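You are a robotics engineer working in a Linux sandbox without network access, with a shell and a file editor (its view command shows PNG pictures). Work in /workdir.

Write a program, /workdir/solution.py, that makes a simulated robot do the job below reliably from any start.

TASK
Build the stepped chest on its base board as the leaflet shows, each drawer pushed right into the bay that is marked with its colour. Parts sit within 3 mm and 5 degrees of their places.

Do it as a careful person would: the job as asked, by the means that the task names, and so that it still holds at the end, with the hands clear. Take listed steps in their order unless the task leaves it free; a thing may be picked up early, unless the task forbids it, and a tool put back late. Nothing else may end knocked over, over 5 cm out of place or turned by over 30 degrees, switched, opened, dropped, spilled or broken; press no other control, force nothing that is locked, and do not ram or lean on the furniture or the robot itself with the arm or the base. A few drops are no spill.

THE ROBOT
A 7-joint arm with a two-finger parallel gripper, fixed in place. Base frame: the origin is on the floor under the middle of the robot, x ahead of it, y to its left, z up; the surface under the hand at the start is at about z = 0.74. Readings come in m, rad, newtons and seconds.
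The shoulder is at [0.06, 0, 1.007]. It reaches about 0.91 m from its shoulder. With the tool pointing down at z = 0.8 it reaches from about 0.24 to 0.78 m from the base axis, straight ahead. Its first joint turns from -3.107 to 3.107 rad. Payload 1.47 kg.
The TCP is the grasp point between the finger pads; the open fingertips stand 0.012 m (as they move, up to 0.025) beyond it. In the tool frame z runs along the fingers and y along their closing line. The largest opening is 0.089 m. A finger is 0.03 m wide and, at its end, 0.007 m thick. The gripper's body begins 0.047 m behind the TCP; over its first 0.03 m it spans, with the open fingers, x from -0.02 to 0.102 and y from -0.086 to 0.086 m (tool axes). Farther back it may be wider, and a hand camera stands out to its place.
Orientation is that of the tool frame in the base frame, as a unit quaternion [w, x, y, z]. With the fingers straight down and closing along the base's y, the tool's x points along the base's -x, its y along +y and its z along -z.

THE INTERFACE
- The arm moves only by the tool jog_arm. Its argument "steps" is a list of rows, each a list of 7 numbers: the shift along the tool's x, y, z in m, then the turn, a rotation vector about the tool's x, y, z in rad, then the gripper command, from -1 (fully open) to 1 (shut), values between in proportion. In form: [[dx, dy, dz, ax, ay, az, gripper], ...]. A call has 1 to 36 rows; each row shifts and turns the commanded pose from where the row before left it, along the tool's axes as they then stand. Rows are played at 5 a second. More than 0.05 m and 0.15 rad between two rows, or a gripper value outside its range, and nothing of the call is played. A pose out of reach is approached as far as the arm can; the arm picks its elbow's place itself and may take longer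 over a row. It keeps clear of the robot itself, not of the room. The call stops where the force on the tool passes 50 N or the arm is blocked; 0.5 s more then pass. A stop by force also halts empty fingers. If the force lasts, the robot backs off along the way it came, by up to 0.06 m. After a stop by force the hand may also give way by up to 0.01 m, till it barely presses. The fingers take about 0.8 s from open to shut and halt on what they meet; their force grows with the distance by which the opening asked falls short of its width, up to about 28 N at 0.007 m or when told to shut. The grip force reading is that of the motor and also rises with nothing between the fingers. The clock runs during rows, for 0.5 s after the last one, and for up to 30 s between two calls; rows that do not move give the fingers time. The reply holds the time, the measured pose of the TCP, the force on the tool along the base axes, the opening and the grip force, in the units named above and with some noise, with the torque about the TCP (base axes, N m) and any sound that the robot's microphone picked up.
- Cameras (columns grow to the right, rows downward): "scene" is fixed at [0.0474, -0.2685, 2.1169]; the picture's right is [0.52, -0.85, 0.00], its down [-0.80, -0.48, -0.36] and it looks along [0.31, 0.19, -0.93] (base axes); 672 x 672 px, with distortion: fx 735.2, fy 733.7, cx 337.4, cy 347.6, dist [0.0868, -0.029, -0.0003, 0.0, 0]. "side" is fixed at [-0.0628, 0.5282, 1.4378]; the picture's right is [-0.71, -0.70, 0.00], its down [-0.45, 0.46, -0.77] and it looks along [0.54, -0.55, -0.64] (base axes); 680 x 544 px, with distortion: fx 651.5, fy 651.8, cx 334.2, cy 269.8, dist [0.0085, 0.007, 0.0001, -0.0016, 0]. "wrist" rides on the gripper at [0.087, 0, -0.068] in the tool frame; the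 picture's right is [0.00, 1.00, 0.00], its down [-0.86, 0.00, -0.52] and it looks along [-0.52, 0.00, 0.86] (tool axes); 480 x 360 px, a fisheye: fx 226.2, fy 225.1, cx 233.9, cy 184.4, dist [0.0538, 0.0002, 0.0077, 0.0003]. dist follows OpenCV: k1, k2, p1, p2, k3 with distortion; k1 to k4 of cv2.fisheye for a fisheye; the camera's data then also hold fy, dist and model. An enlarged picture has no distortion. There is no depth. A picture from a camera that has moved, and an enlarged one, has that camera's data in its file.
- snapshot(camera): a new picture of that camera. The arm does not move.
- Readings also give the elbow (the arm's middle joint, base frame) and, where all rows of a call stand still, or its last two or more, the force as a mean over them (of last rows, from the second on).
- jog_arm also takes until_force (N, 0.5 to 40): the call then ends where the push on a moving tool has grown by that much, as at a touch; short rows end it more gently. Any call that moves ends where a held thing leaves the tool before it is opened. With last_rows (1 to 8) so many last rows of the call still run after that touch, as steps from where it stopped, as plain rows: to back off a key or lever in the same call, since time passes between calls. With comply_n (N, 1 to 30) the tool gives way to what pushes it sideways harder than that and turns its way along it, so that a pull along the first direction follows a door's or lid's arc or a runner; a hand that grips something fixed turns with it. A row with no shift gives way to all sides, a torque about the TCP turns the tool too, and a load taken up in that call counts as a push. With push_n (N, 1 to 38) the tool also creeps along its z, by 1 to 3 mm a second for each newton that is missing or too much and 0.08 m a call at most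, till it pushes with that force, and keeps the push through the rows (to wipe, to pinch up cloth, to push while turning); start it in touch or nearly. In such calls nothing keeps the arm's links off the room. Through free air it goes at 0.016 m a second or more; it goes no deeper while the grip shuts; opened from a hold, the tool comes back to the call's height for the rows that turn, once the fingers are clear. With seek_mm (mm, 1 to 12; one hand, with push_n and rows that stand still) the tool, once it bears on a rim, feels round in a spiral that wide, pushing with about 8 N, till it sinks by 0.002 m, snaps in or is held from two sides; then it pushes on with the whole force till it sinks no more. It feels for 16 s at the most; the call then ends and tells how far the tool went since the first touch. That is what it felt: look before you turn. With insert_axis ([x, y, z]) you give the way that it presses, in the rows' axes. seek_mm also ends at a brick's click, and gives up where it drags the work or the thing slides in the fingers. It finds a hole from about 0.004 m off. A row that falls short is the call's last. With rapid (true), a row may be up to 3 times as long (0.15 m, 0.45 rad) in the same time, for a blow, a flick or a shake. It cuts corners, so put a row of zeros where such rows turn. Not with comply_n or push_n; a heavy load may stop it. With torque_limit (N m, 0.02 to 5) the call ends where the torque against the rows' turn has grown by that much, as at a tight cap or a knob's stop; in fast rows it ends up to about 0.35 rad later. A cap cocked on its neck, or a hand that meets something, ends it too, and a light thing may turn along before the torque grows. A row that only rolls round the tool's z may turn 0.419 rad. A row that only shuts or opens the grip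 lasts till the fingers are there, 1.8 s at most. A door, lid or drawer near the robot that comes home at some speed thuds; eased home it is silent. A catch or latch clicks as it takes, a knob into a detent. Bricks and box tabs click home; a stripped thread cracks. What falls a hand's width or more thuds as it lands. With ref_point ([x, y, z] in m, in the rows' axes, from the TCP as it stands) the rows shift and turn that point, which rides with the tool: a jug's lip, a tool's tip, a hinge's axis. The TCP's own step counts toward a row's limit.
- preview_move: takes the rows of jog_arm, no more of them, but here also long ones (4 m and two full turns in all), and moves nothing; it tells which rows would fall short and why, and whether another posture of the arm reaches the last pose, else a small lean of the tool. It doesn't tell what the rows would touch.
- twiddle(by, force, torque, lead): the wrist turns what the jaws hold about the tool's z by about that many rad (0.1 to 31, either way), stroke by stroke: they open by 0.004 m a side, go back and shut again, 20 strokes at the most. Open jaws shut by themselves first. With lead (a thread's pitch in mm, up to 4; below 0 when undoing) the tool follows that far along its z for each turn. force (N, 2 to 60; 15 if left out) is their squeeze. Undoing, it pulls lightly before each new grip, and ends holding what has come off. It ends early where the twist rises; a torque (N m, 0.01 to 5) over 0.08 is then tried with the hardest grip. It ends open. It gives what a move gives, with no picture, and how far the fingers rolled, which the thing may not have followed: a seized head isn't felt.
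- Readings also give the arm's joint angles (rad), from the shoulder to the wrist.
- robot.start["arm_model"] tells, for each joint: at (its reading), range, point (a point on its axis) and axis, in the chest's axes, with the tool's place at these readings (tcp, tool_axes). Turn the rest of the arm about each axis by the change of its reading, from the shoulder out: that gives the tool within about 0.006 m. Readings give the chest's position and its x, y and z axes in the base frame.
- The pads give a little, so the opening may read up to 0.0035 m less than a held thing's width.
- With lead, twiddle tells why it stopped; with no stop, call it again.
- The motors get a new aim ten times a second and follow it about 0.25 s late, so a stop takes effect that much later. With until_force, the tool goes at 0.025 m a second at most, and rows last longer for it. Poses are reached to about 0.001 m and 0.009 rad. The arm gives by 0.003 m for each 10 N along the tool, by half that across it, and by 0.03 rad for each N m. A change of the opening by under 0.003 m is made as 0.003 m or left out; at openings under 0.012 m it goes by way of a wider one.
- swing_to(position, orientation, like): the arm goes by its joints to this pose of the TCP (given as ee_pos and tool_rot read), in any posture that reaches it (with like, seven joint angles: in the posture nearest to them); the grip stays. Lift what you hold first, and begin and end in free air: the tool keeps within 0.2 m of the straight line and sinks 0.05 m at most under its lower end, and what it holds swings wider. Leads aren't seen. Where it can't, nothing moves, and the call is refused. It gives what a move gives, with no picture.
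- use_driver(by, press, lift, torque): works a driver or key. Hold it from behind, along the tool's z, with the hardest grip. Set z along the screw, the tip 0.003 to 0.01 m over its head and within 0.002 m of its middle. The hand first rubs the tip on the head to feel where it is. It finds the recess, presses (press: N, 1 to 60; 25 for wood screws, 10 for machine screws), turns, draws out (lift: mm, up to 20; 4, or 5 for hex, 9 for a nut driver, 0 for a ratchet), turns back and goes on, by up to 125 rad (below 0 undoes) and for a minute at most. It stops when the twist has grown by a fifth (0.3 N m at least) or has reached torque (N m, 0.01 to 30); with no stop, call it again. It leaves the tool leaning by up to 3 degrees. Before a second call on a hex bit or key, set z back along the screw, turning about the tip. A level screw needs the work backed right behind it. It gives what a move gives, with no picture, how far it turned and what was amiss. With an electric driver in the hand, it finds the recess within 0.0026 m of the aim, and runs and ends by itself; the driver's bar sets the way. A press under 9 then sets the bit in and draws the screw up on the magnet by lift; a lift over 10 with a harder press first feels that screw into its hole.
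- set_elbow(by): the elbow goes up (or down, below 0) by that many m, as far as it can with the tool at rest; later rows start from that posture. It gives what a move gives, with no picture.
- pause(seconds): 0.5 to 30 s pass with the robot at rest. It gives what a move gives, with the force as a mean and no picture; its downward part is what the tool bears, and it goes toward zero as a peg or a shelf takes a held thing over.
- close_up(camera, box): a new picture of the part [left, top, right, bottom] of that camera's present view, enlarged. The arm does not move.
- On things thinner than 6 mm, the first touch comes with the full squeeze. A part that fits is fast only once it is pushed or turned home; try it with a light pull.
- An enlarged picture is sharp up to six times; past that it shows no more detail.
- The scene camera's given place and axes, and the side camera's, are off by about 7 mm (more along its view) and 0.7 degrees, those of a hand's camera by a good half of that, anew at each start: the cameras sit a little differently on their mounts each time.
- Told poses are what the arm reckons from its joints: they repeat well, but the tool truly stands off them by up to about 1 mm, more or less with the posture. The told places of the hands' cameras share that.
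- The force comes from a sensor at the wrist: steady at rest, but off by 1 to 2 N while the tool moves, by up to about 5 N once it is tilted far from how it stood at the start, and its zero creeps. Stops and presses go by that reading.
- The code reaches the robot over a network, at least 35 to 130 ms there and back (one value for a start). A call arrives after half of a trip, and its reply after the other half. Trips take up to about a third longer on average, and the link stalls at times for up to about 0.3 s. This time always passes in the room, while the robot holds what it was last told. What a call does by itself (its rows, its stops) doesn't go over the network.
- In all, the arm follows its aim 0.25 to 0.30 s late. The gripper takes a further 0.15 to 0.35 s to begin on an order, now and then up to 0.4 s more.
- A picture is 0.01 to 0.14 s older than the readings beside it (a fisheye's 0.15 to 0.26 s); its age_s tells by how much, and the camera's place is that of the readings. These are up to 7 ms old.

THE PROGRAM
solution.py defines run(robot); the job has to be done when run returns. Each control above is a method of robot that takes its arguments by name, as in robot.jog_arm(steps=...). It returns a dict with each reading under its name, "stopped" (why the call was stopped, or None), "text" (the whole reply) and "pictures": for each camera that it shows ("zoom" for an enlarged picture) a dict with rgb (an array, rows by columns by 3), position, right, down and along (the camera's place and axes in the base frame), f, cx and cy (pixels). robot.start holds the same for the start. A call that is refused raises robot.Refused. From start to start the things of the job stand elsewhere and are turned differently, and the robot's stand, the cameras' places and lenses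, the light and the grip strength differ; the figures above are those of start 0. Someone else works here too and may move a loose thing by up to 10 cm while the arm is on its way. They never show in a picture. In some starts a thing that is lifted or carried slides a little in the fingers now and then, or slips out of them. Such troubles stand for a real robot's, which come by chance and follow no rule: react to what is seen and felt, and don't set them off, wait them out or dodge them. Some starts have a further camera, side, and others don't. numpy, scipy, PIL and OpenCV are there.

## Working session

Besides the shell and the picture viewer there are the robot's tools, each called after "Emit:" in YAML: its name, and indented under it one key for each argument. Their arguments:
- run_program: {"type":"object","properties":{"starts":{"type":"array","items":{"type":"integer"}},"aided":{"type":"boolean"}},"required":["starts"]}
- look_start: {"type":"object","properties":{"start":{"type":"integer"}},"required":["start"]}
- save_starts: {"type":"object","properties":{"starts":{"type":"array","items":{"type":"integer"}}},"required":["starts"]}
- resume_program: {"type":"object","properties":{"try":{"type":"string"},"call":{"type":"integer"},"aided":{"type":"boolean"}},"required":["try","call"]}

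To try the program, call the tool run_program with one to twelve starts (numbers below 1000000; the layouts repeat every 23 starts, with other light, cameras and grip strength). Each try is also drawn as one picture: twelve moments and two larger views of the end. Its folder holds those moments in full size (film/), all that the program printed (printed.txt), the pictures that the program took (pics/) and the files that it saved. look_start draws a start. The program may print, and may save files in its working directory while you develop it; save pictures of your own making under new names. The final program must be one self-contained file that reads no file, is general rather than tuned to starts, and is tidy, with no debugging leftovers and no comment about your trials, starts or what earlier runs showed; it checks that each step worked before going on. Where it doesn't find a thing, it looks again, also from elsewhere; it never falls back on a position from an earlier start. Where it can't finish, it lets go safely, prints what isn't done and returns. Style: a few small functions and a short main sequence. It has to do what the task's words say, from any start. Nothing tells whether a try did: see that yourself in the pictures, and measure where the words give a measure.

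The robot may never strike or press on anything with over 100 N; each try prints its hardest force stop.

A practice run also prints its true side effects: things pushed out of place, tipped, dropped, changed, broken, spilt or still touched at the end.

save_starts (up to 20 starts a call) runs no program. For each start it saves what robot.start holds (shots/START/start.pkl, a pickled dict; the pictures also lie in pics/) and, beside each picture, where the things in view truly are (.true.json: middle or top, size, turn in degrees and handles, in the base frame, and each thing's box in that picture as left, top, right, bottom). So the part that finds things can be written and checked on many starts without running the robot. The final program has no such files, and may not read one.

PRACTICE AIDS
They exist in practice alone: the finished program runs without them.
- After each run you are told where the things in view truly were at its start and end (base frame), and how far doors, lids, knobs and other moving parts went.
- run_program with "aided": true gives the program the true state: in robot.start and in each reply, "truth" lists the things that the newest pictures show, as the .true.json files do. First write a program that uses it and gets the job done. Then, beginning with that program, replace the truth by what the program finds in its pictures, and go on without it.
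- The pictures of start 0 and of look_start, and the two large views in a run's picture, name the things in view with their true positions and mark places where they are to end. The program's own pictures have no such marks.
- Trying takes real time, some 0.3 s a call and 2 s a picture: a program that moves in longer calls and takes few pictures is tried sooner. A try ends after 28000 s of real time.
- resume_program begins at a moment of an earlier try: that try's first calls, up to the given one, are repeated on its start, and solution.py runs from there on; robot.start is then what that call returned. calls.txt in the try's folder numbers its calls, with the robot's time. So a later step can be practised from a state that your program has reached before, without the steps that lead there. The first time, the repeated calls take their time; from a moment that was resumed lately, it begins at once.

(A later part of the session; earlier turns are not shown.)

```bash
cd /workdir; sed -n 290,535p handling.py
```

```text
        room = gap(boxes([(goal @ shift(*axis * stop) @ inv(held), hand_blocks(arm.opening))]), boxes(bench.solids()))
        if room < -1: print(f"room {room:.1f}", end=" ")  # DEBUG
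        if guides and room < -4:
            raise Trouble("it lies wrongly in the hand")
        held = line_up(bench, stand, goal @ shift(*axis * (entry + 2)), lead, way)

        def to_go(point, short):
            return (apply(goal, point) - apply(arm.pose @ held, point)) / MM + way * short
        if not any(arm.press(way * (to_go(lead, short) @ way), speed, force) for short, speed, force in stages):
            for _ in range(3):
                if not arm.press(to_go(tail, stop), 4, firm):
                    break
        left = -to_go(lead, stop) @ way
        if left > 2 or arm.reply["stopped"]: print(f"left {left:.1f}", *[np.round(arm.reply["force"])] * bool(arm.reply["stopped"]), end=" ")  # DEBUG
        if left < np.clip(entry / 2 + 1, 4.8, 10) or not guides:
            return
        arm.glide(way * (to_go(lead, entry + 8) @ way), speed=5)
        arm.go(stand @ inv(held), speed=15, rest=2)
    raise Trouble("it did not go in")


# ---------------------------------------------------------------- putting a part right

def is_free(bench, thing, T, margin):
    return gap(boxes([(T, thing.shape.blocks)]), boxes(bench.solids(thing)[1:])) > margin


def on_the_mat(bench, thing, attitudes):
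    """Poses with these attitudes on free places of the mat, the nearest places first."""
    near = sorted(bench.spots, key=lambda spot: np.linalg.norm(spot - bench.arm.pose[:3, 3])
                  + 3 * max(0, 0.45 - np.linalg.norm(spot[:2])))
    for spot, R in product(near, attitudes):
        lowest = apply(R, thing.shape.corners)[:, 2].min()
        T = pose(spot - [*apply(R, thing.shape.middle)[:2], lowest], R[:3, :3])
        if is_free(bench, thing, T, 15) and not bench.in_the_way(thing.shape, T):
            yield T


def stands(bench, thing):
    """Free places where such a part can wait the right way up: a slot of its rack, its rails, or for a drawer the mat.
    An upright whose turn has come may also stand in any empty mortises, and the crest in its own slot."""
    name, shape, _ = thing
    if shape is DRAWER:
        return on_the_mat(bench, thing, [turn(z=heading(bench.chest))])
    kin, parts = UPRIGHTS if name in UPRIGHTS else [name], boxes(bench.solids(thing)[len(bench.fixtures):])
    homes = [T for kind, _, T in bench.homes if kind in kin and gap(boxes([(T, shape.blocks)]), parts) > 0]
    if name not in UPRIGHTS and shape is not CREST:
        return (T for home in homes for T in shape.turned(home, (X, Y, Z)))
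    sockets = [bench.chest @ shift(*part.place) for part in bench.wanted if part.name in kin]
    return (home @ turn(z=yaw) for home in sockets * (name == bench.wanted[0].name) + homes for yaw in (0, np.pi))


def propped_up(bench, thing, R):
    """Poses in which a flat part lies across the panels' rack or the rails, so that the fingers can reach below it."""
    narrow = [holder for holder in bench.fixtures if holder.shape in (PANEL_RACK, TOP_RAILS, SHELF_RAILS)]
    for (_, holder, P), x, yaw in product(narrow[::-1], (-105, -70, -35, 0, 35, 70, 105), (-np.pi / 2, np.pi / 2)):
        T = P @ shift(x, 0, holder.plan_z + thing.shape.size[Y]) @ turn(z=yaw) @ R @ pose(-thing.shape.middle)
        if is_free(bench, thing, shift(z=10) @ T, 8):
            yield T


def layovers(bench, thing, ends):
    """Lists of poses from which one more grasp brings the thing to one of the ends: on a broad side, or else
    on the side that it lies on now. Their order varies, so that a plan that leads nowhere is not repeated."""
    shape = thing.shape
    thin = np.ptp(shape.blocks[0], axis=1).argmin()
    broad = [X, X + 3, Y] if shape is DRAWER else [thin, thin + 3]
    sites = [(side, 20) for side in broad if shape is CREST or shape in PANELS.values()] + [(side, 0) for side in broad]
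    sites = sorted(sites, key=lambda site: bench.arm.dice.random() - site[1] / 40)
    for side, height in dict.fromkeys(sites + [((SIDES @ thing.pose[2, :3]).argmin(), 0)]):
        lying = pose([0, 0, bench.floor + height * MM]) @ resting(shape, side)
        R = pose(rotation=Rotation.align_vectors([0, 0, -1], SIDES[side])[0].as_matrix())
        onward = list(islice((grasp for grasp in grasps_on(shape, lying, bench.solids()[:1])
                              if any(can_grasp(bench, T, grasp, thing) for T in ends)), 4))
        attitudes = [turn(z=yaw) @ R for yaw in np.arange(0, 6.2, np.pi / 6)]
        places = propped_up(bench, thing, R) if height else on_the_mat(bench, thing, attitudes)
        yield list(islice((T for T in places if any(can_grasp(bench, T, grasp, thing) for grasp in onward)), 12))


def topplings(bench, thing):
    """Poses on the open mat, much as the thing lies now, but so aslant that a flat part falls over when it is let go."""
    thin, now = np.ptp(thing.shape.blocks[0], axis=1).argmin(), pose(rotation=thing.pose[:3, :3])
    tilted = (turn(*tilt) @ now for tilt in ((0, 0), (0.5, 0), (-0.5, 0), (0, 0.5), (0, -0.5)))
    aslant = [R for R in tilted if abs(R[2, thin]) > 0.33 or thing.shape is DRAWER][:2]
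    return list(islice(on_the_mat(bench, thing, [turn(z=yaw) @ R for R in aslant for yaw in (0, 1.5, -1.5, 3)]), 40))


def set_down(bench, T):
    """Puts the held part down at T, in a rack's slot, on the rails or on the mat, and looks how it lies."""
    name, shape, _ = bench.load
    up, corners, sunk, guides, aside = T[2, :3], apply(T, shape.corners), 0, [], np.zeros(3)
    lowest = shape.middle / MM - up * np.ptp(corners[:, 2]) / MM / 2
    for rack in (holder for holder in bench.fixtures if abs(up[Z]) > 0.9 and rests_on(holder, Thing(name, shape, T))):
        if rack.shape is BASE:
            sunk, guides = -shape.corners[:, Z].min() / MM, [top for top in bench.built if top.shape is WIDE_TOP] or [rack]
        if rack.shape in (UPRIGHT_RACK, PANEL_RACK):
            sunk, (x, y) = rack.shape.plan_z - (corners[:, 2].min() - bench.floor) / MM, shape.blocks[0, :2, 1] / MM + 0.5
            guides = [Thing("slot", Shape(ring(-x, x, -y, y, lowest[2] + sunk * up[2]), [(0,) * 6]), T)]
            aside[Y] = -30 * np.sign(T[:2, Y] @ T[:2, 3]) * (rack.shape is PANEL_RACK)
    insert(bench, T, guides, up, lowest, sunk, -1.5, aside)
    let_go(bench.arm, rising(bench.arm.pose) * 50)
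    bench.last_seen = corners.mean(0)
    bench.examine(name, shape, T)


def shoves(bench, thing):
    """Level moves (mm) for a thing that keep off the chest, those first that jostle least and give the hand most room."""
    _, shape, T = thing
    solids, options = bench.solids(thing), []
    chest, others = boxes(solids[1:2] + [(part.pose, part.shape.blocks) for part in bench.built]), boxes(solids[1:])
    for yaw, length in product(np.arange(0, 6.2, np.pi / 8), (30, 55, 85, 115, 150)):
        move = turn(z=yaw)[:3, 0] * length
        path = [boxes([(shift(*move * share) @ T, shape.blocks)]) for share in np.linspace(0, 1, length // 6)]
        to_chest, to_all = ([gap(one, some, 40) for one in path] for some in (chest, others))
        middle = apply(shift(*move) @ T, shape.middle)
        room = to_all[-1] + gap(boxes([(pose(middle), HAND_ROOM)]), others, 40)
        astray = min(np.linalg.norm((middle - spot)[:2]) for spot in bench.spots) / MM
        if min(to_chest) > min(to_chest[0], 2) - 1:
            options.append((room - astray / 4 - length / 10 + 8 * min(0, min(to_all) - min(to_all[0], 0)), move))
    return [move for _, move in sorted(options, key=lambda option: -option[0])]


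def touches(bench, thing, move):
    """Poses of the shut fingertips from which this move takes the thing along, each with the force (N) that they bear
    down with: low beside the thing, or else on top of it."""
    _, shape, T = thing
    blocks, way, corners = hand_blocks(0), unit(move), apply(T, shape.corners)
    obstacles, itself, middle = boxes(bench.solids(thing)[1:]), boxes([(T, shape.blocks)]), corners.mean(0)
    heights = np.unique(np.maximum(np.linspace(corners[:, 2].min(), middle[2] - 4 * MM, 4), bench.floor + 1.5 * MM))
    hands = [hand(np.arctan2(way[1], way[0]) + np.pi / 4 * k) @ shift(z=-tip_length(0)) for k in (2, 6, 0, 4, 1, 3, 5, 7)]
    for aside, height, attitude in product(sorted(range(-15, 16, 3), key=abs), heights, hands):
        tip = shift(*np.cross(way, UP) * aside) @ pose([*middle[:2], height]) @ attitude
        if gap(boxes([(tip, blocks)]), obstacles) > 1.5 and gap(boxes([(tip, blocks[1:])]), itself) < -2:
            backed = (shift(*-way * back) @ tip for back in range(6, 120, 6))
            for tip in islice((P for P in backed if gap(boxes([(P, blocks)]), itself) > 3), 1):
                yield tip, 0
    for ahead, aside, attitude in product((0.15, 0.3, 0), (0, 0.15, -0.15, 0.3, -0.3), hands):
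        spot = shape.middle + (way * ahead + np.cross(way, UP) * aside) @ T[:3, :3] * np.ptp(shape.corners, axis=0)
        tip = pose([*apply(T, spot)[:2], corners[:, 2].max() + 2 * MM]) @ attitude
        yield tip @ shift(z=deepest(tip, blocks, itself)), 4


def plan_shove(bench, thing):
    """A touch and a level move (mm) for which the hand has room, even if bearing down takes it off the thing."""
    blocks, obstacles = hand_blocks(0), boxes(bench.solids(thing)[1:])
    lowest = apply(thing.pose, thing.shape.corners)[:, 2].min() + tip_length(0) * MM
    for move in shoves(bench, thing):
        for tip, force in touches(bench, thing, move):
            sinking = [0, 0, (lowest - tip[2, 3]) / MM + 1.5] if force else [0, 0, 0]
            path = [(shift(*move * share + sunk) @ tip, blocks) for share in np.linspace(0, 1, 11) for sunk in (0, sinking)]
            if gap(boxes(path), obstacles) > 1.5 and can_grasp(bench, tip, Grasp(np.eye(4), 0), force and thing, 0):
                return tip, force, move
    raise Lost("it lies where the hand cannot get at it")


def shove(bench, thing):
    """Pushes or draws a part gently into the open and looks for it there; fingertips near the mat feel for it first."""
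    arm, (tip, force, move) = bench.arm, plan_shove(bench, thing)
    print("\n  shove", move.round(), force, f"h{(tip[2, 3] - bench.floor) / MM - tip_length(0):.0f}", end=" ")  # DEBUG
    bench.forget(thing)
    bench.failed.append(tip)
    arm.set_opening(0, wait=False)
    arm.travel(shift(z=25) @ tip)
    arm.move(tip, speed=5, until_force=3)
    if (force or tip[2, 3] - bench.floor < (tip_length(0) + 2) * MM) and arm.press((0, 0, -5), 1, 2) and not force:
        arm.glide((0, 0, 1.5))
    arm.glide(move, speed=4, **{"push_n": force} if force else {"until_force": 5})
    print("left", ((shift(*move) @ tip - arm.pose)[:3, 3] / MM).round(), end=" ")  # DEBUG
    bench.last_seen = (arm.pose[:3, 3] + apply(thing.pose, thing.shape.middle)) / 2
    arm.move(shift(*unit(move) * -3 + [0, 0, 3]) @ arm.aim, shift(*unit(move) * -3 + [0, 0, 30]) @ arm.aim, until_force=8)
    arm.set_opening(FULL_OPENING, wait=False)
    bench.hunt(bench.last_seen, LIKELY)
    if bench.lacks(thing.name):
        bench.examine(*thing)


def plan_restage(bench, thing, grasps):
    """A grasp and a place that bring the thing to a stand, or one step nearer to that.
    If grasps are given, it is a stand where one of them can take it."""
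    ends = list(islice((T for T in stands(bench, thing) if not grasps
                        or any(can_grasp(bench, P, grasp, thing) for grasp in grasps for P in thing.shape.alike(T))), 10))
    handles = grasps_on(thing.shape, thing.pose, bench.solids(thing))
    for places in chain([ends], layovers(bench, thing, ends), [topplings(bench, thing)]):
        for handle in handles:
            fitting = (T for T in places if can_grasp(bench, T, handle, thing))
            for T in islice(fitting, 1):
                if can_grasp(bench, thing.pose, handle, thing):
                    return handle, T
    return None, None


def restage(bench, thing, grasps):
    handle, T = plan_restage(bench, thing, grasps)
    if not handle:
        return shove(bench, thing)
    print(f"\n  restage w{handle.width:.0f} lean {np.arccos(-(thing.pose @ handle.pose)[2, 2] * .9999):.2f} {np.arccos(-(T @ handle.pose)[2, 2] * .9999):.2f} to", apply(inv(bench.chest) @ T, thing.shape.middle).round(3) * 1e3, T[2, :3].round(), f"@{bench.arm.robot.n}", end=" ")  # DEBUG
    grip(bench, thing, thing.pose, handle)
    if not (thing.name in UPRIGHTS and T[2, Z] > 0.9 > thing.pose[2, Z] and tip_up(bench)):
        lift(bench.arm, 30)
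    set_down(bench, T)


def take(bench, part, place, grasps, height):
    """Lifts such a part with the first of the grasps that the hand has room for; if there is none, it puts the part
    right instead. Parts that lie in the way of the work are dealt with first."""
    things = bench.find(part.name)
    things = [thing for thing in bench.stock if bench.in_the_way(thing.shape, thing.pose)][:1] or things
    wanted = things[0].name == part.name
    for thing in things * wanted:
        for T, grasp in product(sorted(part.shape.alike(thing.pose), key=lambda T: -np.trace(inv(T) @ place)), grasps):
            if T[2, 2] > 0.9 and can_grasp(bench, T, grasp, thing):
                grip(bench, thing, T, grasp)
                return lift(bench.arm, height)
    restage(bench, things[0], grasps * wanted)
    raise Restaged


def put_down_by_feel(bench):
    """Lowers the held part onto the most open place of the mat until it touches, and looks for it there."""
    arm, others = bench.arm, boxes(bench.solids()[1:])
    above = [pose(spot + [0, 0, 0.2]) @ hand(heading(arm.pose, 1) + np.pi / 2) for spot in bench.spots]
    above.sort(key=lambda T: -gap(boxes([(T, np.array([[(0, 0), (0, 0), (0, 0.2)]]))]), others, 150))
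    arm.travel(next(filter(arm.reaches, above), above[0]))
    arm.press((0, 0, -175), 5, 2.5)
    let_go(arm, (0, 0, 60))
    bench.last_seen = arm.pose[:3, 3]
    bench.hunt(bench.last_seen, SURE)


def unload(bench, neatly):
    """Looks how the part now lies in the hand and puts it back where such parts wait, or else on the mat:
    as it is held now, or with the hand straight."""
    arm = bench.arm
    arm.glide((0, 0, 20), rest=2, until_force=10)
    try:
        held = measure_held(bench, CLEARLY)
    except Unseen:
        return put_down_by_feel(bench)
    bench.load = bench.load._replace(pose=held)
    attitudes = [[turn(z=yaw) @ pose(rotation=(T @ held)[:3, :3]) for yaw in (0, 1.5, -1.5)]
                 for T in (arm.pose, hand(heading(arm.pose, 1) + np.pi / 2))]
    bare = (shift(z=rise) @ T for rise, some in product((0, 6, 15), attitudes) for T in on_the_mat(bench, bench.load, some))
    for T in chain(stands(bench, bench.load) if neatly else [], bare):
        if can_grasp(bench, T, Grasp(inv(held), arm.opening)):
            return set_down(bench, T)
    return put_down_by_feel(bench)
```

```bash
cd /workdir; cat devrun.py; cat seq.py; cat mk.sh; cat dev_main.py; ls runs/085_start63 | head -50; ls runs/085_start63/pics | wc -l; grep -n "" runs/085_start68/dbg.txt | sed -n 14,30p | cut -c1-900
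```

```text
"""development hooks: logs every fit with its pictures"""
import sys,pickle,copy,traceback,time
sys.path.insert(0,'/workdir')
import numpy as np
import core,vision
np.set_printoptions(suppress=True,precision=1,linewidth=200)
CAP=[10**6];TRUTH=[];LOG=[];VIEWS=[];EXTRA=[]
_refine=vision.refine
def refine(views,shape,T,*a,**k):
    o=_refine(views,shape,T,*a,**k)
    if len(views)<=2 or 'examine' in [f.name for f in traceback.extract_stack(limit=3)]:
        ids=[]
        for v in views:
            if not hasattr(v,'nr'): v.nr=len(VIEWS);VIEWS.append(bare(v))
            ids.append(v.nr)
        LOG.append(dict(who=sys._getframe(1).f_code.co_name,ids=ids,shape=shape,T0=T,T=o[0],sup=o[1],a=a,k=k))
    return o
vision.refine=refine
def bare(v):
    w=copy.copy(v);w.smooth=None;w.eye=copy.copy(v.eye);w.eye.arm=None;w.eye.lens=None;return w
def dump():
    P(open('log.pkl','wb')).dump((LOG,VIEWS,EXTRA))
def load(run):
    import glob,cv2
    L,V,X=U(open(glob.glob(f'/workdir/runs/{run}/log.pkl')[0],'rb')).load()
    for v in V+[v for x in X or [] for v in x[2]]: v.smooth=cv2.GaussianBlur(np.sqrt(v.rgb.astype(np.float32)),(0,0),0.7)
    return L,V,X
class Counting:
    def __init__(s,robot,n=0):
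        global CALLS;CALLS=open('trace.txt','w');s.__dict__.update(r=robot,n=n,start=robot.start,Refused=robot.Refused)
    def __getattr__(s,k):
        f=getattr(s.r,k)
        def g(*a,**kw):
            if s.n>=CAP[0]: raise core.Lost('dev: cap')
            s.n+=1;r=f(*a,**kw)
            if r.get('truth'): TRUTH[:]=r['truth']
            if 'ee_pos' in r and k!='close_up':
                who=[x.name for x in traceback.extract_stack()[-7:-1] if x.name not in('<genexpr>','move','go','g')][-3:]
                CALLS.write(f"{s.n} {k} {'/'.join(who)} p{(np.array(r['ee_pos'])*1e3).round(1)} q{' '.join(f'{x:.2f}' for x in r['joint angles'])} w{r['grip_width']*1e3:.1f} F{np.round(r['force'],1)} {r['stopped'] or ''} {r.get('sound','') or ''} {r['text'][:0]}\n");CALLS.flush()
            elif k=='preview_move': CALLS.write(f"{s.n} {r['text'][:200]}\n")
            return r
        return g
def shapes():
    v=vision
    return [v.BASE,*v.UPRIGHTS.values(),*v.PANELS.values(),v.CREST,v.NARROW_TOP,v.WIDE_TOP,v.SHELF,v.DRAWER,v.UPRIGHT_RACK,v.PANEL_RACK,v.TABLE,v.LEAFLET,v.UNDERLAY,v.TOP_RAILS,v.SHELF_RAILS]
class P(pickle.Pickler):
    def persistent_id(s,o):
        for i,x in enumerate(shapes()):
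            if o is x: return i
class U(pickle.Unpickler):
    def persistent_load(s,i): return shapes()[i]
def save(bench,tag):
    import skills
    a=bench.arm
    st=dict(mount=(bench.eye.mount,bench.eye.readings),error=bench.eye.error,grip=a.grip,aim=a.aim,holding=a.holding,wanted=[skills.PLAN.index(p) for p in bench.wanted],start=dict(a.robot.start),
        extra={k:v for k,v in bench.__dict__.items() if k not in('arm','eye','wanted')})
    st['start']['pictures']={'wrist':st['start']['pictures']['wrist']}
    P(open(f'cp{tag}.pkl','wb')).dump(st)
def restore(robot,path):
    import skills
    st=U(open(path,'rb')).load();now=robot.start;robot.start=st['start']
    b=skills.Bench.__new__(skills.Bench);b.arm=core.Arm(robot);b.eye=core.Eye(b.arm)
    b.arm.read(now,False);b.arm.aim=st['aim'];b.arm.grip=st['grip'];b.arm.holding=st['holding'];b.eye.error=st['error']
    if 'mount' in st: b.eye.mount,b.eye.readings=st['mount']
    b.wanted=[skills.PLAN[i] for i in st['wanted']]
    b.failed=[];b.__dict__.update(st['extra']);return b
def drops(bench,table):
    """practice only: opens the fingers part of the way through a carry; table = {part index: share} or a probability"""
    import handling
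    rng=np.random.default_rng(int(abs(bench.chest[0,3])*1e7))
    if not isinstance(table,dict): table={k:rng.uniform(0,1) for k in range(20) if rng.uniform()<table}
    arm=bench.arm;go=arm.go
    def dropping(*path,**kw):
        k=len(bench.built)
        if sys._getframe(1).f_code.co_name=='carry' and k in table:
            go(*path[:1+int(table.pop(k)*(len(path)-1))],rest=0)
            arm.set_opening(arm.opening+10);arm.set_opening(0)
            raise core.Trouble('DROPPED')
        return go(*path,**kw)
    arm.go=dropping

def spy():
    """aided practice: prints the in-hand estimate against the truth"""
    import handling
    mh=handling.measure_held
    def m(bench,trust):
        h=mh(bench,trust);name,shape,_=bench.load
        T=bench.arm.pose@h;c=core.apply(T,shape.middle)
        ts=[t for t in TRUTH if np.linalg.norm(np.array(t['centre'])-c)<.02]
        if ts:
            t=min(ts,key=lambda t:np.linalg.norm(np.array(t['centre'])-c))
            print('<',((np.array(t['centre'])-c)@bench.chest[:3,:3]*1e3).round(1),'tilt',t.get('tilt'),round(np.degrees(np.arccos(min(1,abs(T[2,2])))),1),'>',end=' ')
        return h
    handling.measure_held=m

def spy_slot():
    """aided practice: at the mouth, where the held part truly is against the nearest true slot, and what is believed"""
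    import handling
    lu,mg=handling.line_up,handling.measure_guides;slots=[]
    def guides(bench,gs,point):
        D=mg(bench,gs,point)
        if gs and gs[0].name=='slot': print('\n    G',(D[:3,3]@bench.chest[:3,:3]*1e3).round(1),end=' ')
        return D
    def line(bench,stand,mouth,lead,way):
        h=lu(bench,stand,mouth,lead,way);name,shape,_=bench.load
        T=bench.arm.pose@h;c=core.apply(T,shape.middle)
        ts=[t for t in TRUTH if t['name']==name]
        if ts and SLOTS:
            t=ts[0];s=min(SLOTS,key=lambda s:np.linalg.norm((np.array(s['centre'])-c)[:2]))
            d=np.array(t['centre'])-s['centre']
            if np.linalg.norm(d[:2])<.02:
                R=core.turn(z=np.radians(s['yaw']))[:3,:3]
                print('SLOT',(d@R*1e3).round(0),'aim',((core.apply(mouth,lead)-s['centre'])@R*1e3).round(1)[:2],end=' ')
        return h
    handling.line_up,handling.measure_guides=line,guides
SLOTS=[]
"""seq.py RUN first last [cols size]: montage of zoom pictures with their numbers"""
import glob,cv2,numpy as np,re,sys
d,a,b=sys.argv[1],int(sys.argv[2]),int(sys.argv[3]);cols=int(sys.argv[4]) if len(sys.argv)>4 else 5;size=int(sys.argv[5]) if len(sys.argv)>5 else 300
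n=lambda s:int(re.findall(r'(\d+)_zoom',s)[0])
fs=[f for f in sorted(glob.glob(f'runs/{d}/pics/*zoom.png'),key=n) if a<=n(f)<=b]
ims=[]
for f in fs:
    i=cv2.imread(f);s=size/max(i.shape[:2]);i=cv2.resize(i,None,fx=s,fy=s,interpolation=cv2.INTER_AREA);o=np.zeros((size,size,3),np.uint8);o[:i.shape[0],:i.shape[1]]=i
    cv2.putText(o,str(n(f)),(5,20),0,.6,(0,255,255),2);ims.append(o)
while len(ims)%cols: ims.append(ims[0]*0)
cv2.imwrite('/tmp/m.png',np.vstack([np.hstack(ims[k:k+cols]) for k in range(0,len(ims),cols)]));print(len(fs))
#!/bin/bash
# mk.sh RESUME UNTIL DROP
sed -e "s|^RESUME=.*|RESUME=$1|" -e "s|^UNTIL=.*|UNTIL=${2:-20}|" -e "s|^DROP=.*|DROP=${3:-{\}}|" /workdir/dev_main.py > /workdir/solution.py; grep -E '^(RESUME|UNTIL|DROP)' /workdir/solution.py | tr '\n' ' '
import sys,time
sys.path.insert(0,'/workdir')
import devrun
from skills import *
RESUME=None
UNTIL=20
DROP={}
def run(robot):
    robot=devrun.Counting(robot);out=sys.stdout;sys.stdout=open('dbg.txt','w',buffering=1)
    try:
        import json,os
        sf='/workdir/runs/'+str(RESUME).split('/')[0]+'/slots.json'
        devrun.SLOTS[:]=json.load(open(sf)) if os.path.exists(sf) else [t for t in robot.start.get('truth',[]) if 'panel' in t['name'] or 'crest' in t['name']]
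        json.dump(devrun.SLOTS,open('slots.json','w'))
        if RESUME: bench=devrun.restore(robot,'/workdir/runs/'+RESUME.rstrip('!')+'.pkl')
        else: bench=Bench(Arm(robot),PLAN);bench.take_stock();devrun.save(bench,0);print(f'cp0@{robot.n}')
        if RESUME and RESUME.endswith('cpc'): bench.arm.aim=bench.arm.pose # AIMFIX
        if RESUME and UNTIL==21:
            a=bench.arm;a.aim=a.pose;a.grip=1-2*a.opening/FULL_OPENING;bench.stock=[];bench.wanted=[]
            bench.built=[Thing(p.name,p.shape,bench.chest@shift(*p.place)) for p in PLAN]
        if RESUME and RESUME.endswith('!'):
            a=bench.arm;a.aim=a.pose;a.holding=0;bench.forget([t for t in bench.stock if t.name==bench.wanted[0].name][0]);back_off(bench)
        if RESUME:
            hunt_=Bench.hunt;misses=[0]
            def limited(*a):
                hunt_(*a);misses[0]=(misses[0]+1)*bool(bench.lacking())
                if misses[0]>3: raise Lost('dev: too many hunts')
            Bench.hunt=limited
        devrun.spy();devrun.spy_slot();devrun.drops(bench,DROP)
        for k,part in list(enumerate(PLAN))[len(bench.built):UNTIL]:
            fit(bench,part)
            devrun.save(bench,k+1)
            print(f' cp{k+1}@{robot.n} v{len(devrun.VIEWS)}')
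        if UNTIL>=20: look_over(bench);finish(bench);print()
    except (Trouble,Lost) as e: print('TROUBLE',e);devrun.save(bench,'x');print('cpx@',robot.n)
    finally:
        devrun.dump();print('cpu',round(time.process_time()));sys.stdout=out
        L=open('dbg.txt').read().split('\n');print('built',len(bench.built),'|',' | '.join(l[3:l.index('@')+5] for l in L if l.startswith('!!'))[:700],[l[l.index('TROUBLE'):] for l in L if 'TROUBLE' in l],L[-2])
calls.txt
cp0.pkl
cp1.pkl
cp10.pkl
cp11.pkl
cp12.pkl
cp13.pkl
cp14.pkl
cp15.pkl
cp16.pkl
cp17.pkl
cp18.pkl
cp19.pkl
cp2.pkl
cp20.pkl
cp3.pkl
cp4.pkl
cp5.pkl
cp6.pkl
cp7.pkl
cp8.pkl
cp9.pkl
dbg.txt
film
film.png
log.pkl
pics
printed.txt
slots.json
solution.py
trace.txt
674
14:shelf boa 0.73 c17h20t2 held 0.60 held 0.63 SLID 0.98 g1.8 [-0.6 -1.2  1.   7.7  4.   4.5] again held 0.60 SLID 0.98 g1.7 [-0.6 -1.1  1.   8.4  3.9  5. ] held 0.98 left 59.9 [-0. -1. -0.] held 0.98 held 0.98 left 60.0 [ 0. -1. -0.] held 0.76 held 0.98 left 57.9 [ 0. -1. -0.] held 0.79 held 0.98 left 60.5 [-0. -1.  0.] held 0.79 held 0.98 left 61.1 [ 0. -1. -0.] held 0.71 held 0.81 left 60.5 [ 0. -1.  0.] held 0.71 held 0.76 left 29.4 [ 1. -1.  0.] held 0.69 SLID 0.96 g1.7 [ 0.2  0.4  0.8 24.4  1.7 -7.5] held 0.97 left 60.5 [-0. -0.  0.] held 0.99 held 0.95 left 60.1 [-0. -1. -0.] held 0.79 held 0.96 left 60.3 [ 1. -1. -1.] held 0.76 held 0.96 left 60.6 [-1. -0. -0.] held 0.80 held 0.97 left 60.6 [ 0. -1. -0.] Trouble with the shelf board: it did not go in.
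15:
16:!! shelf board: it did not go in @595 w52.8 [ -56. -141.   55.] held 0.74 c17h0 held 0.99 held 0.98 left 5.2 [-0. -0.  0.] exam 0.68 0.66 0.66 0.68 0.69 0.68 [-326.  -59.    7.] [-0.0, -0.0, 1.0] shelf boa 0.82 c23h20long held 0.83 held 0.98 left 60.6 [ 0. -1. -0.] held 0.98 held 1.00 left 24.4 [-0. -1. -0.] held 0.74 SLID 0.98 g1.7 [-0.1  0.6  0.5 22.8 -3.5 -1.7] held 0.98 left 57.4 [ 0. -1. -0.] held 0.98 held 0.88 left 17.7 [ 0.  0. -0.] held 0.86 held 0.95 left 60.3 [-1. -1.  0.] held 0.87 held 0.99 push -0.5 ok 0.38 0.6 ok 1.00 0.5  cp11@733 v154
17:shelf boa 0.85 c44h0long held 0.94 held 0.93 push 0.2 ok 1.00 0.3  cp12@762 v159
18:shelf boa 0.65 c25h0 held 0.54 SLID 0.95 g2.0 [-0.4 -1.2  1.1  8.1  2.7 -6.7] held 0.98 push -0.3 ok 0.89 0.1  cp13@790 v164
19:left bay  0.84 c24h40 held 0.85 SLID 0.92 g1.7 [-0.8  1.  -0.  20.  -2.7 -8.2] room -1.2 held 0.91 push 1.3 push -0.2 [ 4. 14. 34.] cp14@821 v168
20:left bay  0.80 c16h20 held 0.80 SLID 0.96 g2.8 [-0.9  0.6 -0.1 24.   0.5 -9.6] held 0.91 push 0.9 [ 3. 15. 36.] cp15@848 v172
21:
22:  restage w47 lean 0.01 0.01 to [-180.   30.    0.] [-0.  0.  1.] @848 left bay  0.87 c33h100t5 held 0.90 held 0.99 exam 0.63 0.39 0.60 0.46 0.60 0.67 [-180.   29.   -0.] [-0.0, 0.0, 1.0] flat 0.72 left bay  0.84 c44h120long held 0.80 held 0.89 push 0.8 [ 3. 17. 39.] cp16@917 v184
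23:middle ba 0.87 c17h20 held 0.80 SLID 0.91 g2.6 [ -0.9   0.8  -0.1  19.8  -0.4 -12.6] held 0.85 push -0.1 [23.  6. 30.] cp17@946 v188
24:middle ba 0.74 c26h0 held 0.78 SLID 0.89 g2.1 [ -0.8   0.4   0.6  19.9  -2.1 -10.9] held 0.85 push 0.6 [24.  6. 32.] cp18@975 v192
25:right bay 0.85 c13h20 held 0.97 held 0.98 push -0.2 [50. 43. 12.] cp19@1002 v196
26:crest str 0.75 c34h20 held 0.67 held 0.75 ok 1.00 0.9 ok 0.79 1.1  cp20@1029 v202
27:push -0.7 push -0.3 push 0.1 out -0.4 0.43 out 1.3 0.59 out 2.0 0.71 out 6.5 0.61 push 0.5 out 1.5 0.79 out -1.1 0.69 
28:cpu 266
```

```bash
cd /workdir; cat vision.py
```

```text
from core import *


# ---------------------------------------------------------------- shapes (mm; x right, y to the back, z up)

def ring(x0, x1, y0, y1, z):
    corners = [(x0, y0, z), (x1, y0, z), (x1, y1, z), (x0, y1, z)]
    return [(corners[k], corners[(k + 1) % 4]) for k in range(4)]


def posts(xs, ys, z0, z1):
    return [((x, y, z0), (x, y, z1)) for x in xs for y in ys]


def along_y(xs, y0, y1, zs):
    return [((x, y0, z), (x, y1, z)) for x in xs for z in zs]


def along_x(x0, x1, ys, zs):
    return [((x0, y, z), (x1, y, z)) for y in ys for z in zs]


class Shape:
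    """edges: what is fitted to pictures; blocks: what hides and obstructs; plan: the light and dark patches seen
    from above, at plan_z; rest: its height over the mat where it is kept; twins: the axes about which half a turn
    changes nothing; handles: each block and axis across which the fingers can hold it."""

    def __init__(self, edges, blocks, plan=(), plan_z=0, rest=0, twins=(), handles=()):
        self.edges = np.array(edges, float).reshape(-1, 2, 3) * MM
        self.blocks = np.array(blocks, float).reshape(-1, 3, 2) * MM
        self.plan, self.plan_z, self.rest, self.twins, self.handles = plan, plan_z, rest, twins, handles
        self.size = self.blocks[..., 1].max(0) / MM
        self.corners = box_corners(np.c_[self.blocks[..., 0].min(0), self.blocks[..., 1].max(0)])
        self.middle, extent = self.corners.mean(0), np.ptp(self.corners, axis=0)
        self.core = (self.middle[:, None] + np.outer(np.maximum(extent / 2 - 12.5 * MM, MM), (-1, 1)))[None]

    def turned(self, T, axes):
        """The pose T, and T after half a turn about each of these axes through the middle."""
        return [T] + [T @ pose(self.middle) @ turn(*np.eye(3)[axis] * np.pi) @ pose(-self.middle) for axis in axes]

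    def alike(self, T):
        return self.turned(T, self.twins)


X, Y, Z = range(3)
SIDES = np.r_[np.eye(3), -np.eye(3)]
COLUMNS = (-85.5, -28.5, 28.5, 85.5)
BAYS = (-57, 0, 57)
FLOORS = (0, 44.3, 88.3)
ROOFS = (126, 82, 38)
BASE_HEIGHT = 18
MARKS = [(x - 18.9, x + 6.9, -62, -50.1) for x in BAYS]


def base_board():
    holes = [(x - 4.8, x + 4.8, y - 10.3, y + 10.3) for x in COLUMNS for y in (-22, 22)]
    outline = (-107.9, 107.9, -65.9, 53.9)
    edges = [edge for box in holes + MARKS + [outline] for edge in ring(*box, 0)]
    return Shape(edges, [(*outline, -BASE_HEIGHT, 0)], [(*outline, 1)] + [(*box, -1) for box in holes + MARKS],
                 rest=BASE_HEIGHT)


def upright(height, sides, ledge):
    """sides: for each face with a panel groove (-1 left, 1 right) the heights of its shelf grooves."""
    edges = along_y((-4.3, 4.3), -45, 34, [height]) + along_x(-4.2, 4.2, (-45, 45), [height])
    edges += along_y((-4.3, 4.3), 40, 45, [height]) + posts((-4.3, 4.3), (-45, 45), 0, height)
    edges += along_x(-4.5, 4.5, [-45], [0])
    for side, grooves in sides.items():
        edges += along_y([1.7 * side], 35, 39.6, [height]) + along_x(1.7 * side, 4.2 * side, (35, 39.6), [height])
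        edges += along_y([4.5 * side], -45, 34, [z + rise for z in grooves for rise in (0, 6.6)])
        edges += along_x(1.5 * side, 4.5 * side, [-45], [z + rise for z in grooves for rise in (0, 6.6)])
        edges += posts([4.5 * side], (35, 39.6), 0, height)
    ledge_heights = (height - 44, height - 50) if ledge else ()
    edges += along_y([8.5], -35, 34, ledge_heights) + along_x(4.5, 8.5, [-35], ledge_heights)
    edges += along_x(-2.6, 2.6, (-15, 15), [height])
    for y0, y1 in ((-45, -32), (-12, 12), (32, 45)):
        edges += along_y((-4.5, 4.5), y0, y1, [0])
    edges += posts((-4.5, 4.5), (-32, -12, 12, 32), -9, 0) + posts((-2.6, 2.6), (-15, 15), height, height + 5)
    edges += along_y((-3, 3), -29, -15, [-12]) + along_y((-3, 3), 15, 29, [-12])
    edges += along_y((-1.5, 1.5), -13, 13, [height + 7.5])
    blocks = [(-4.4, 4.4, -45, 45, 0, height), (-2.7, 2.7, -15, 15, height, height + 7.5)]
    blocks += [(-4.4, 4.4, y - 10, y + 10, -12, 0) for y in (-22, 22)]
    blocks += [(4.5, 8.5, -35, 34, height - 50, height - 44)] * ledge
    return Shape(edges, blocks, rest=18.3, handles=((0, X), (0, Z), (1, Y), (2, Y), (3, Y)))


def back_panel(height, rest):
    low, high = 2.8, height - 2.8
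    edges = ring(-25.4, 25.4, -1.2, 1.2, height) + ring(-25.4, 25.4, -1.2, 1.2, 0)
    edges += posts((-26.2, 26.2), (-2, 2), low, high) + along_x(-26.2, 26.2, (-2, 2), (low, high))
    edges += [((26.2 * x, 2 * y, start), (25.4 * x, 1.2 * y, end))
              for x in (-1, 1) for y in (-1, 1) for start, end in ((low, 0), (high, height))]
    blocks = [(-26.2, 26.2, -2, 2, low, high), (-25.8, 25.8, -1.6, 1.6, 0, height)]
    return Shape(edges, blocks, rest=rest, twins=(X, Y, Z), handles=((0, X), (0, Y), (1, Z)))


def crest_strip():
    arch = [(-30, 0), (-30, 13), (-20, 20), (-7, 23), (7, 23), (20, 20), (30, 13), (30, 0)]
    edges = [((a[0], y, a[1]), (b[0], y, b[1])) for a, b in zip(arch, arch[1:]) for y in (-3, 3)]
    edges += along_y((-30, 30), -3, 3, (0, 13)) + along_y((-20, 20), -3, 3, [20])
    edges += along_x(-30, -15, (-3, 3), [0]) + along_x(15, 30, (-3, 3), [0])
    edges += posts((-15, 15), (-3, 3), -5, 0) + along_x(-13.7, 13.7, (-1.8, 1.8), [-7.5])
    blocks = [(-30, 30, -3, 3, 0, 13), (-20, 20, -3, 3, 0, 20), (-7, 7, -3, 3, -7.5, 23), (-15, 15, -3, 3, -7.5, 0)]
    blocks += [(-x, x, -3, 3, 0, z) for x, z in ((27.5, 15.5), (25, 17.2), (22.5, 19), (16, 21.3), (11.5, 22.4))]
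    return Shape(edges, blocks, rest=22, twins=(Z,), handles=((0, X), (1, Y), (2, Z), (3, X)))


def top_board(half, slots, twin):
    outline = (-half, half, -46.9, 46.9)
    edges = [edge for box in [outline] + slots for z in (8, 0) for edge in ring(*box, z)]
    return Shape(edges, [(*outline, 0, 8)], [(*outline, 1)] + [(*box, -1) for box in slots], 8, 20.3,
                 twins=(twin,), handles=((0, X), (0, Z)))


def shelf_board():
    edges = along_y((-26.4, 26.4), -35.5, 35.5, (6, 0)) + along_x(-25, 25, (-39.5, 39.5), (4.8, 1.2))
    blocks = [(-26.4, 26.4, -35.5, 35.5, 0, 6), (-25.2, 25.2, -39.5, 39.5, 1.2, 4.8)]
    return Shape(edges, blocks, [(-26.4, 26.4, -39, 39, 1)], 6, 20.4, (X, Y, Z), ((0, X), (1, Y), (0, Z)))


def drawer_box():
    edges = ring(-23.3, 23.3, 0, 5.8, 36.9) + posts((-23.3, 23.3), (0, 5.8), 0, 36.9) + along_x(-23.3, 23.3, (0, 5.8), [0])
    edges += along_y((-23.3, 23.3, -19.5, 19.5), 7, 72, [31]) + along_y((-23.3, 23.3), 7, 72, [0])
    edges += along_x(-19.5, 19.5, [72.8], [31]) + along_x(-20, 20, [78.3], (2, 29.3))
    edges += posts((-21.3, 21.3), [78.3], 2, 29.3)
    blocks = [(-23.3, 23.3, 0, 5.8, 0, 36.9), (-23.3, 23.3, 0, 75, 0, 31), (-21.3, 21.3, 0, 78.3, 2, 29.3),
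              (-6.5, 6.5, -14, 0, 12, 25)]
    return Shape(edges, blocks, [(-23.3, 23.3, 6, 78, 1), (-19.5, 19.5, 6, 72.8, -1)], 31,
                 handles=((1, X), (2, Y), (1, Z)))


def rails(half):
    ridges = [(-half, half, y, y + 8) for y in (-24, 16)]
    edges = ring(*ridges[0], 20) + ring(*ridges[1], 20) + ring(-half, half, -24, 24, 0)
    blocks = [(*ridge, 0, 20) for ridge in ridges] + [(-half, half, -24, 24, 0, 10)]
    return Shape(edges, blocks, [(-half, half, -24, 24, 1)], 20, twins=(Z,))


def rack(half_length, half_depth, height, walls):
    outline = (-half_length, half_length, -half_depth, half_depth)
    edges = ring(*outline, height) + ring(*outline, 0)
    return Shape(edges, [(*wall, 0, height) for wall in walls], [(*outline, 1)], height, twins=(Z,))


BASE = base_board()
UPRIGHTS = {"tall end upright": upright(126, {1: (38, 82)}, False),
            "tall inner upright": upright(126, {-1: (38, 82), 1: (38,)}, True),
            "medium upright": upright(82, {-1: (38,), 1: ()}, True), "short upright": upright(38, {-1: ()}, False)}
PANELS = {"tall back panel": back_panel(125.7, 3.7), "medium back panel": back_panel(81.7, 5.7),
          "short back panel": back_panel(37.7, 15.7)}
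CREST = crest_strip()
NARROW_TOP = top_board(28.9, [(20, 25.9, -15.5, 15.5)], X)
WIDE_TOP = top_board(34.4, [(25.5, 31.4, -15.4, 15.4), (-31.4, -25.5, -15.4, 15.4), (-15.3, 15.3, 24.7, 31.3)], Y)
SHELF = shelf_board()
DRAWER = drawer_box()
UPRIGHT_RACK = rack(100, 54, 24, [(max(x - 19.5, -100), min(x + 19.5, 100), -54, 54) for x in range(-100, 101, 50)]
                    + [(-100, 100, -54, -46), (-100, 100, 46, 54)])
PANEL_RACK = rack(143, 22, 28, [(-143, 143, -22, -3), (-143, 143, 3, 22)]
                  + [(x - 3, x + 3, -3, 3) for x in range(-140, 141, 70)])
TOP_RAILS, SHELF_RAILS = rails(135), rails(125)
TABLE = Shape([], [(-900, 900, -900, 900, -100, 0)])
UNDERLAY = Shape(ring(-125, 125, -83, 71, -7), [(-125, 125, -83, 71, -BASE_HEIGHT, -7)])
LEAFLET = Shape([], [(-216, 216, -8, 10, 0, 300), (-140, 140, 0, 150, -60, 300)], [(-210, 210, 0, 120, 1)], twins=(Z,))


# ---------------------------------------------------------------- finding and fitting

def search(views, shape, floor, centre, extent, count=1, grain=1.5 * MM):
    """The best places, as (score, pose), where the shape's plan shows within extent of centre."""
    height = floor + (shape.rest + shape.plan_z) * MM
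    corner = np.asarray(centre[:2]) - extent
    size = tuple(int(n) for n in 2 * np.asarray(extent) * np.ones(2) / grain)
    to_base = np.array([[grain, 0, corner[0]], [0, grain, corner[1]], [0, 0, height], [0, 0, 1]])
    field, weight = np.zeros(size[::-1] + (2,), np.float32), np.zeros(size[::-1], np.float32)
    for view in views:
        lens = np.array([[view.f, 0, view.centre[0]], [0, view.f, view.centre[1]], [0, 0, 1]])
        warp = lens @ inv(view.camera)[:3] @ to_base
        flat, seen = (cv2.warpPerspective(image, warp, size, flags=cv2.INTER_LINEAR | cv2.WARP_INVERSE_MAP)
                      for image in (view.smooth[..., 0].copy(), view.clear()))
        seen = cv2.erode((seen > 0.99).astype(np.float32), np.ones((7, 7), np.uint8))
        slope = np.dstack(np.gradient(cv2.GaussianBlur(flat, (0, 0), 0.8)))[..., ::-1]
        field += slope * (seen / np.sqrt((slope ** 2).sum(-1) + 0.3 ** 2))[..., None]
        weight += seen
    field /= np.maximum(weight, 1)[..., None]
    light = -(np.gradient(field[..., 0], axis=1) + np.gradient(field[..., 1], axis=0))
    reach = int(np.linalg.norm(shape.corners[:, :2], axis=1).max() / grain) + 3
    grid = np.dstack(np.meshgrid(*[np.arange(-reach, reach + 1) * grain / MM] * 2))
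    rim = sum(2 * (x1 - x0 + y1 - y0) for x0, x1, y0, y1, _ in shape.plan) * MM / grain
    best, yaws = np.zeros_like(light), np.zeros_like(light)
    for yaw in np.arange(-np.pi, 0 if Z in shape.twins else np.pi, 2.0 / reach):
        x, y = np.moveaxis(grid @ turn(z=yaw)[:2, :2], -1, 0)
        mask = sum(sign * np.clip(np.minimum(x - x0, x1 - x) * MM / grain + 0.5, 0, 1)
                   * np.clip(np.minimum(y - y0, y1 - y) * MM / grain + 0.5, 0, 1) for x0, x1, y0, y1, sign in shape.plan)
        score = cv2.filter2D(light, -1, np.minimum(mask, 1).astype(np.float32) / rim, borderType=cv2.BORDER_CONSTANT)
        yaws[score > best] = yaw
        best = np.maximum(best, score)
    found = []
    for _ in range(count):
        row, column = np.unravel_index(best.argmax(), best.shape)
        place = [*(corner + np.array([column, row]) * grain), floor + shape.rest * MM]
        found.append((float(best[row, column]), pose(place) @ turn(z=yaws[row, column])))
        cv2.circle(best, (int(column), int(row)), int(20 * MM / grain), 0, -1)
    return found


def hidden(points, camera, blockers):
    """Which base-frame points lie behind one of the (pose, blocks) as seen from the camera's place."""
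    behind = np.zeros(len(points), bool)
    for T, blocks in blockers:
        start = apply(inv(T), points)[:, None]
        ray = apply(inv(T), camera) - start + 1e-9
        low, high = (blocks[..., 0] + 0.45 * MM - start) / ray, (blocks[..., 1] - 0.45 * MM - start) / ray
        enter, leave = np.minimum(low, high).max(-1), np.maximum(low, high).min(-1)
        behind |= ((leave > enter) & (leave > 0) & (enter < 1)).any(1)
    return behind


def edge_points(view, shape, T, blockers):
    """Points along the shape's visible edges, with their pixels, the edges' directions and their edges' point counts."""
    ends = view.pixels(apply(T, shape.edges))
    lengths = np.linalg.norm(ends[:, 1] - ends[:, 0], axis=1)
    counts = np.clip(lengths // 7 + (lengths > 5), 0, 60).astype(int)
    edge = np.repeat(np.arange(len(counts)), counts)
    share = np.concatenate([(np.arange(n) + 1) / (n + 1) for n in counts])[:, None]
    points = shape.edges[edge, 0] * (1 - share) + shape.edges[edge, 1] * share
    placed = apply(T, points)
    pixels = view.pixels(placed)
    run = view.pixels(placed + (shape.edges[edge, 1] - shape.edges[edge, 0]) @ T[:3, :3].T * 0.01) - pixels
    run /= np.linalg.norm(run, axis=1, keepdims=True) + 1e-9
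    keep = view.inside(pixels) & ~hidden(placed, view.camera[:3, 3], [(T, shape.blocks), view.fingers(), *blockers])
    points, pixels, run, edge = points[keep], pixels[keep], run[keep], edge[keep]
    gap = pixels[:, None] - pixels
    across = abs(gap[..., 0] * run[:, 1] - gap[..., 1] * run[:, 0])
    crowded = (across < 3) & ((gap ** 2).sum(-1) < 64) & (abs(run @ run.T) > 0.9) & (edge[:, None] > edge)
    keep = ~crowded.any(1)
    return points[keep], pixels[keep], run[keep], np.bincount(edge[keep], minlength=1)[edge[keep]]


def nearest_edge(view, pixels, run, reach):
    """Offset (px) to the clearest edge across each pixel, and that edge's strength.
    Blur spreads the light side of an edge over the dark one, which is allowed for."""
    normal = run[:, ::-1] * [-1, 1]
    across = np.arange(-np.ceil(reach.max()) - 1, np.ceil(reach.max()) + 1.1, 0.5)
    spots = (pixels[:, None, None] + normal[:, None, None] * across[:, None, None]
             + run[:, None, None] * np.arange(-3, 4)[:, None])
    profile = sample(view.smooth, spots).mean(2)
    slope = np.linalg.norm(profile[:, 2:] - profile[:, :-2], axis=-1)
    before, here, after, across = slope[:, :-2], slope[:, 1:-1], slope[:, 2:], across[2:-2]
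    peaks = here * (here > before) * (here >= after) * (abs(across) <= reach[:, None])
    pick = np.arange(len(pixels)), (peaks * np.exp(-0.5 * (across / reach[:, None]) ** 2)).argmax(1)
    bend = np.minimum(before - 2 * here + after, -1e-6)[pick]
    offset, strength = across[pick[1]] + np.clip(0.25 * (before - after)[pick] / bend, -0.5, 0.5), peaks[pick]
    blur = np.clip(np.median((-0.25 * strength / bend)[strength >= np.median(strength)]) - 0.7, 0, 1.2)
    level = profile.sum(-1) + 1
    rise = ((level[:, 3:-1] - level[:, 1:-3]) / level[:, 2:-2])[pick]
    return offset + np.clip(2.5 * blur * rise, -0.8, 0.8), strength, normal


def refine(views, shape, T, spread, reaches=(3, 2, 1.2, 0.7, 0.5, 0.5), blockers=(), pivot=(0, 0, 0)):
    """Fits the shape's edges to the pictures. spread: how far (mm, mrad) the pose may be off, about the pivot.
    Returns the pose and the share of its visible edges that the pictures bear out."""
    start, step, support = T @ pose(pivot), np.zeros(6), 0.0
    for reach in reaches:
        slopes, misses, strengths, counts = [], [], [], []
        for view in views:
            points, pixels, run, count = edge_points(view, shape, T, blockers)
            if len(points):
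                to_camera = inv(view.camera) @ T
                scale = view.f / apply(to_camera, points)[:, 2] * MM
                offset, strength, normal = nearest_edge(view, pixels, run, np.maximum(reach * scale, 1.5))
                push = np.c_[normal, -(normal * (pixels - view.centre)).sum(1) / view.f] @ to_camera[:3, :3]
                slopes.append(np.c_[push, np.cross(points - pivot, push)])
                misses.append(offset / scale)
                strengths.append(strength)
                counts.append(count)
        if sum(map(len, misses)) < 12:
            return T, 0.0
        J, miss, strength, count = map(np.concatenate, (slopes, misses, strengths, counts))
        change, stiffness = np.zeros(6), np.diag(1 / np.square(spread))
        worth = 1 / (0.25 ** 2 + count * 0.15 ** 2)
        for width in np.array([1, 0.5, 0.3, 0.3, 0.3]) * reach:
            left = miss - J @ change
            weight = worth * np.minimum(strength / 0.5, 1) ** 2 / (1 + (left / width) ** 2) ** 2
            change = np.linalg.solve((J.T * weight) @ J + stiffness, (J.T * weight) @ miss - stiffness @ step)
        step += change
        T = start @ step_pose(step * MM) @ inv(pose(pivot))
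        support = float(np.average((strength > 0.15) & (abs(miss - J @ change) < 0.7 * reach), weights=worth))
    return T, support


def evidence(view, shape, T, blockers):
    """How clearly the picture shows the shape's edges: a sum over them, so that hiding faint edges gains nothing."""
    _, pixels, run, count = edge_points(view, shape, T, blockers)
    if len(pixels) < 12:
        return -np.inf
    offset, strength, _ = nearest_edge(view, pixels, run, np.full(len(pixels), 2))
    return ((np.minimum(strength, 1) * np.exp(-(offset / 1.5) ** 2) - 0.3) / (0.5 + count)).sum()


def best_of(fits):
    return max(fits, key=lambda fit: fit[1])


FREE = (20, 20, 20, 50, 50, 100)
FLAT = (10, 10, 0.1, 0.5, 0.5, 100)


def find_base(arm, eye):
    """A first pose of the base board from high above, with the picture."""
    for y in (0, 0.25, -0.25):
        with suppress(Trouble):
            arm.travel(eye.viewpoint([0.52, y, 0.74], 0.47, hand(0, -0.42), 0.42))
        view = eye.look([[x, y + side, 0.74] for x in (0.3, 0.75) for side in (-0.27, 0, 0.27)], 0)
        T = search([view], BASE, 0.74, (0.52, y), 0.3)[0][1]
        T, support = refine([view], BASE, T, FREE, (6, 4, 3, 2, 1.2, 1.2))
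        if support > 0.7:
            return T, view
    raise Trouble("the base board was not found")


def calibrate(arm, eye):
    """Measures the camera's mounting error from several sides of the base board; returns the board's pose."""
    base, view = find_base(arm, eye)
    sights = [(view, view.pixels(apply(base, BASE.edges[:, 0])))]
    stands = [(-1.6, 0.2, 0.35, -110), (-1.6, -0.5, 0.6, 110), (0, -0.5, 0.45, -130), (0, -0.5, 0.45, 130),
              (0, 0.2, 0.3, 0), (1.6, -0.5, 0.6, -110), (1.6, 0.2, 0.35, 110)]
    for side, lean, angle, aside in stands:
        level = hand(heading(base) + np.pi / 2 + side, lean)
        arm.move(eye.viewpoint(base[:3, 3], 0.28, level, angle) @ shift(y=aside), rest=2)
        view = eye.look(apply(base, BASE.corners), 18)
        T = search([view], BASE, base[2, 3] - BASE_HEIGHT * MM, base[:2, 3], 0.16, grain=2 * MM)[0][1]
        T, support = refine([view], BASE, T, FREE, (6, 4, 3, 2, 1.2, 0.7, 0.5, 0.5))
        if support > 0.7:
            sights.append((view, view.pixels(apply(T, BASE.edges[:, 0]))))
    if len(sights) < 5:
        raise Trouble("the base board could not be measured")

    def level_base(x):
        return pose(base[:3, 3] + x[6:9] * MM) @ turn(z=heading(base) + x[9] * MM)

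    def misses(x):
        points = apply(level_base(x), BASE.edges[:, 0])
        return np.concatenate([(view.pixels(points, view.told @ step_pose(x[:6] * MM)) - seen).ravel() * 270 / view.f
                               for view, seen in sights])
    x = least_squares(misses, np.zeros(10), loss="soft_l1", f_scale=0.3).x
    eye.error = step_pose(x[:6] * MM)
    return level_base(x)


def survey(arm, eye, base, offset=0.0):
    """Pictures of the whole bench from three places high above it."""
    views, floor = [], base[2, 3] - BASE_HEIGHT * MM
    sides = np.array([0.32, 0, -0.32]) * (1 if arm.pose[1, 3] > base[1, 3] else -1)
    for y in base[1, 3] + sides + offset:
        x = base[0, 3] - 0.04
        with suppress(Trouble):
            arm.travel(eye.viewpoint([x, y, floor], 0.47, hand(0, -0.42), 0.42))
        for near, far in ((-0.2, 0.2), (0.08, 0.52)):
            views.append(eye.look([[x + a, y + b, floor] for a in (near, far) for b in (-0.25, 0, 0.25)], 0))
    return views


def colours(views, points):
    """For each view the shares of red, green and blue (per cent) at base-frame points; NaN where it does not show them."""
    shares = []
    for view in views:
        pixels = view.pixels(points)
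        rgb = sample(view.smooth, pixels) ** 2
        shown = view.inside(pixels) & (sample(view.clear(), pixels) > 0.99)
        shares.append(np.where(shown[..., None], 100 * rgb / (rgb.sum(-1, keepdims=True) + 1e-6), np.nan))
    return np.array(shares)


def colour_along(views, T, start, end):
    """The usual colour along a line given in T's axes (mm)."""
    shares = colours(views, apply(T, np.linspace(start, end, 9) * MM)).reshape(-1, 3)
    shares = shares[~np.isnan(shares[:, 0])]
    return np.median(shares, axis=0) if len(shares) else np.zeros(3)


def is_bare(shares):
    """Where some view shows the prevailing colour, which is the mat's."""
    return (np.linalg.norm(shares - np.nanmedian(shares.reshape(-1, 3), axis=0), axis=-1) < 4).any(0)


def free_spots(views, base):
    """Points on the bench with bare mat all round them."""
    grid = np.dstack(np.meshgrid(np.arange(-500, 500, 5), np.arange(-250, 200, 5), -BASE_HEIGHT))
    points = apply(base, grid * MM)
    bare = cv2.morphologyEx(is_bare(colours(views, points)).astype(np.uint8), cv2.MORPH_CLOSE, np.ones((3, 3), np.uint8))
    room = cv2.distanceTransform(np.pad(bare, 1), cv2.DIST_L2, 5)[1:-1, 1:-1] * 5
    return list(points[::8, ::8][room[::8, ::8] > 45])
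```

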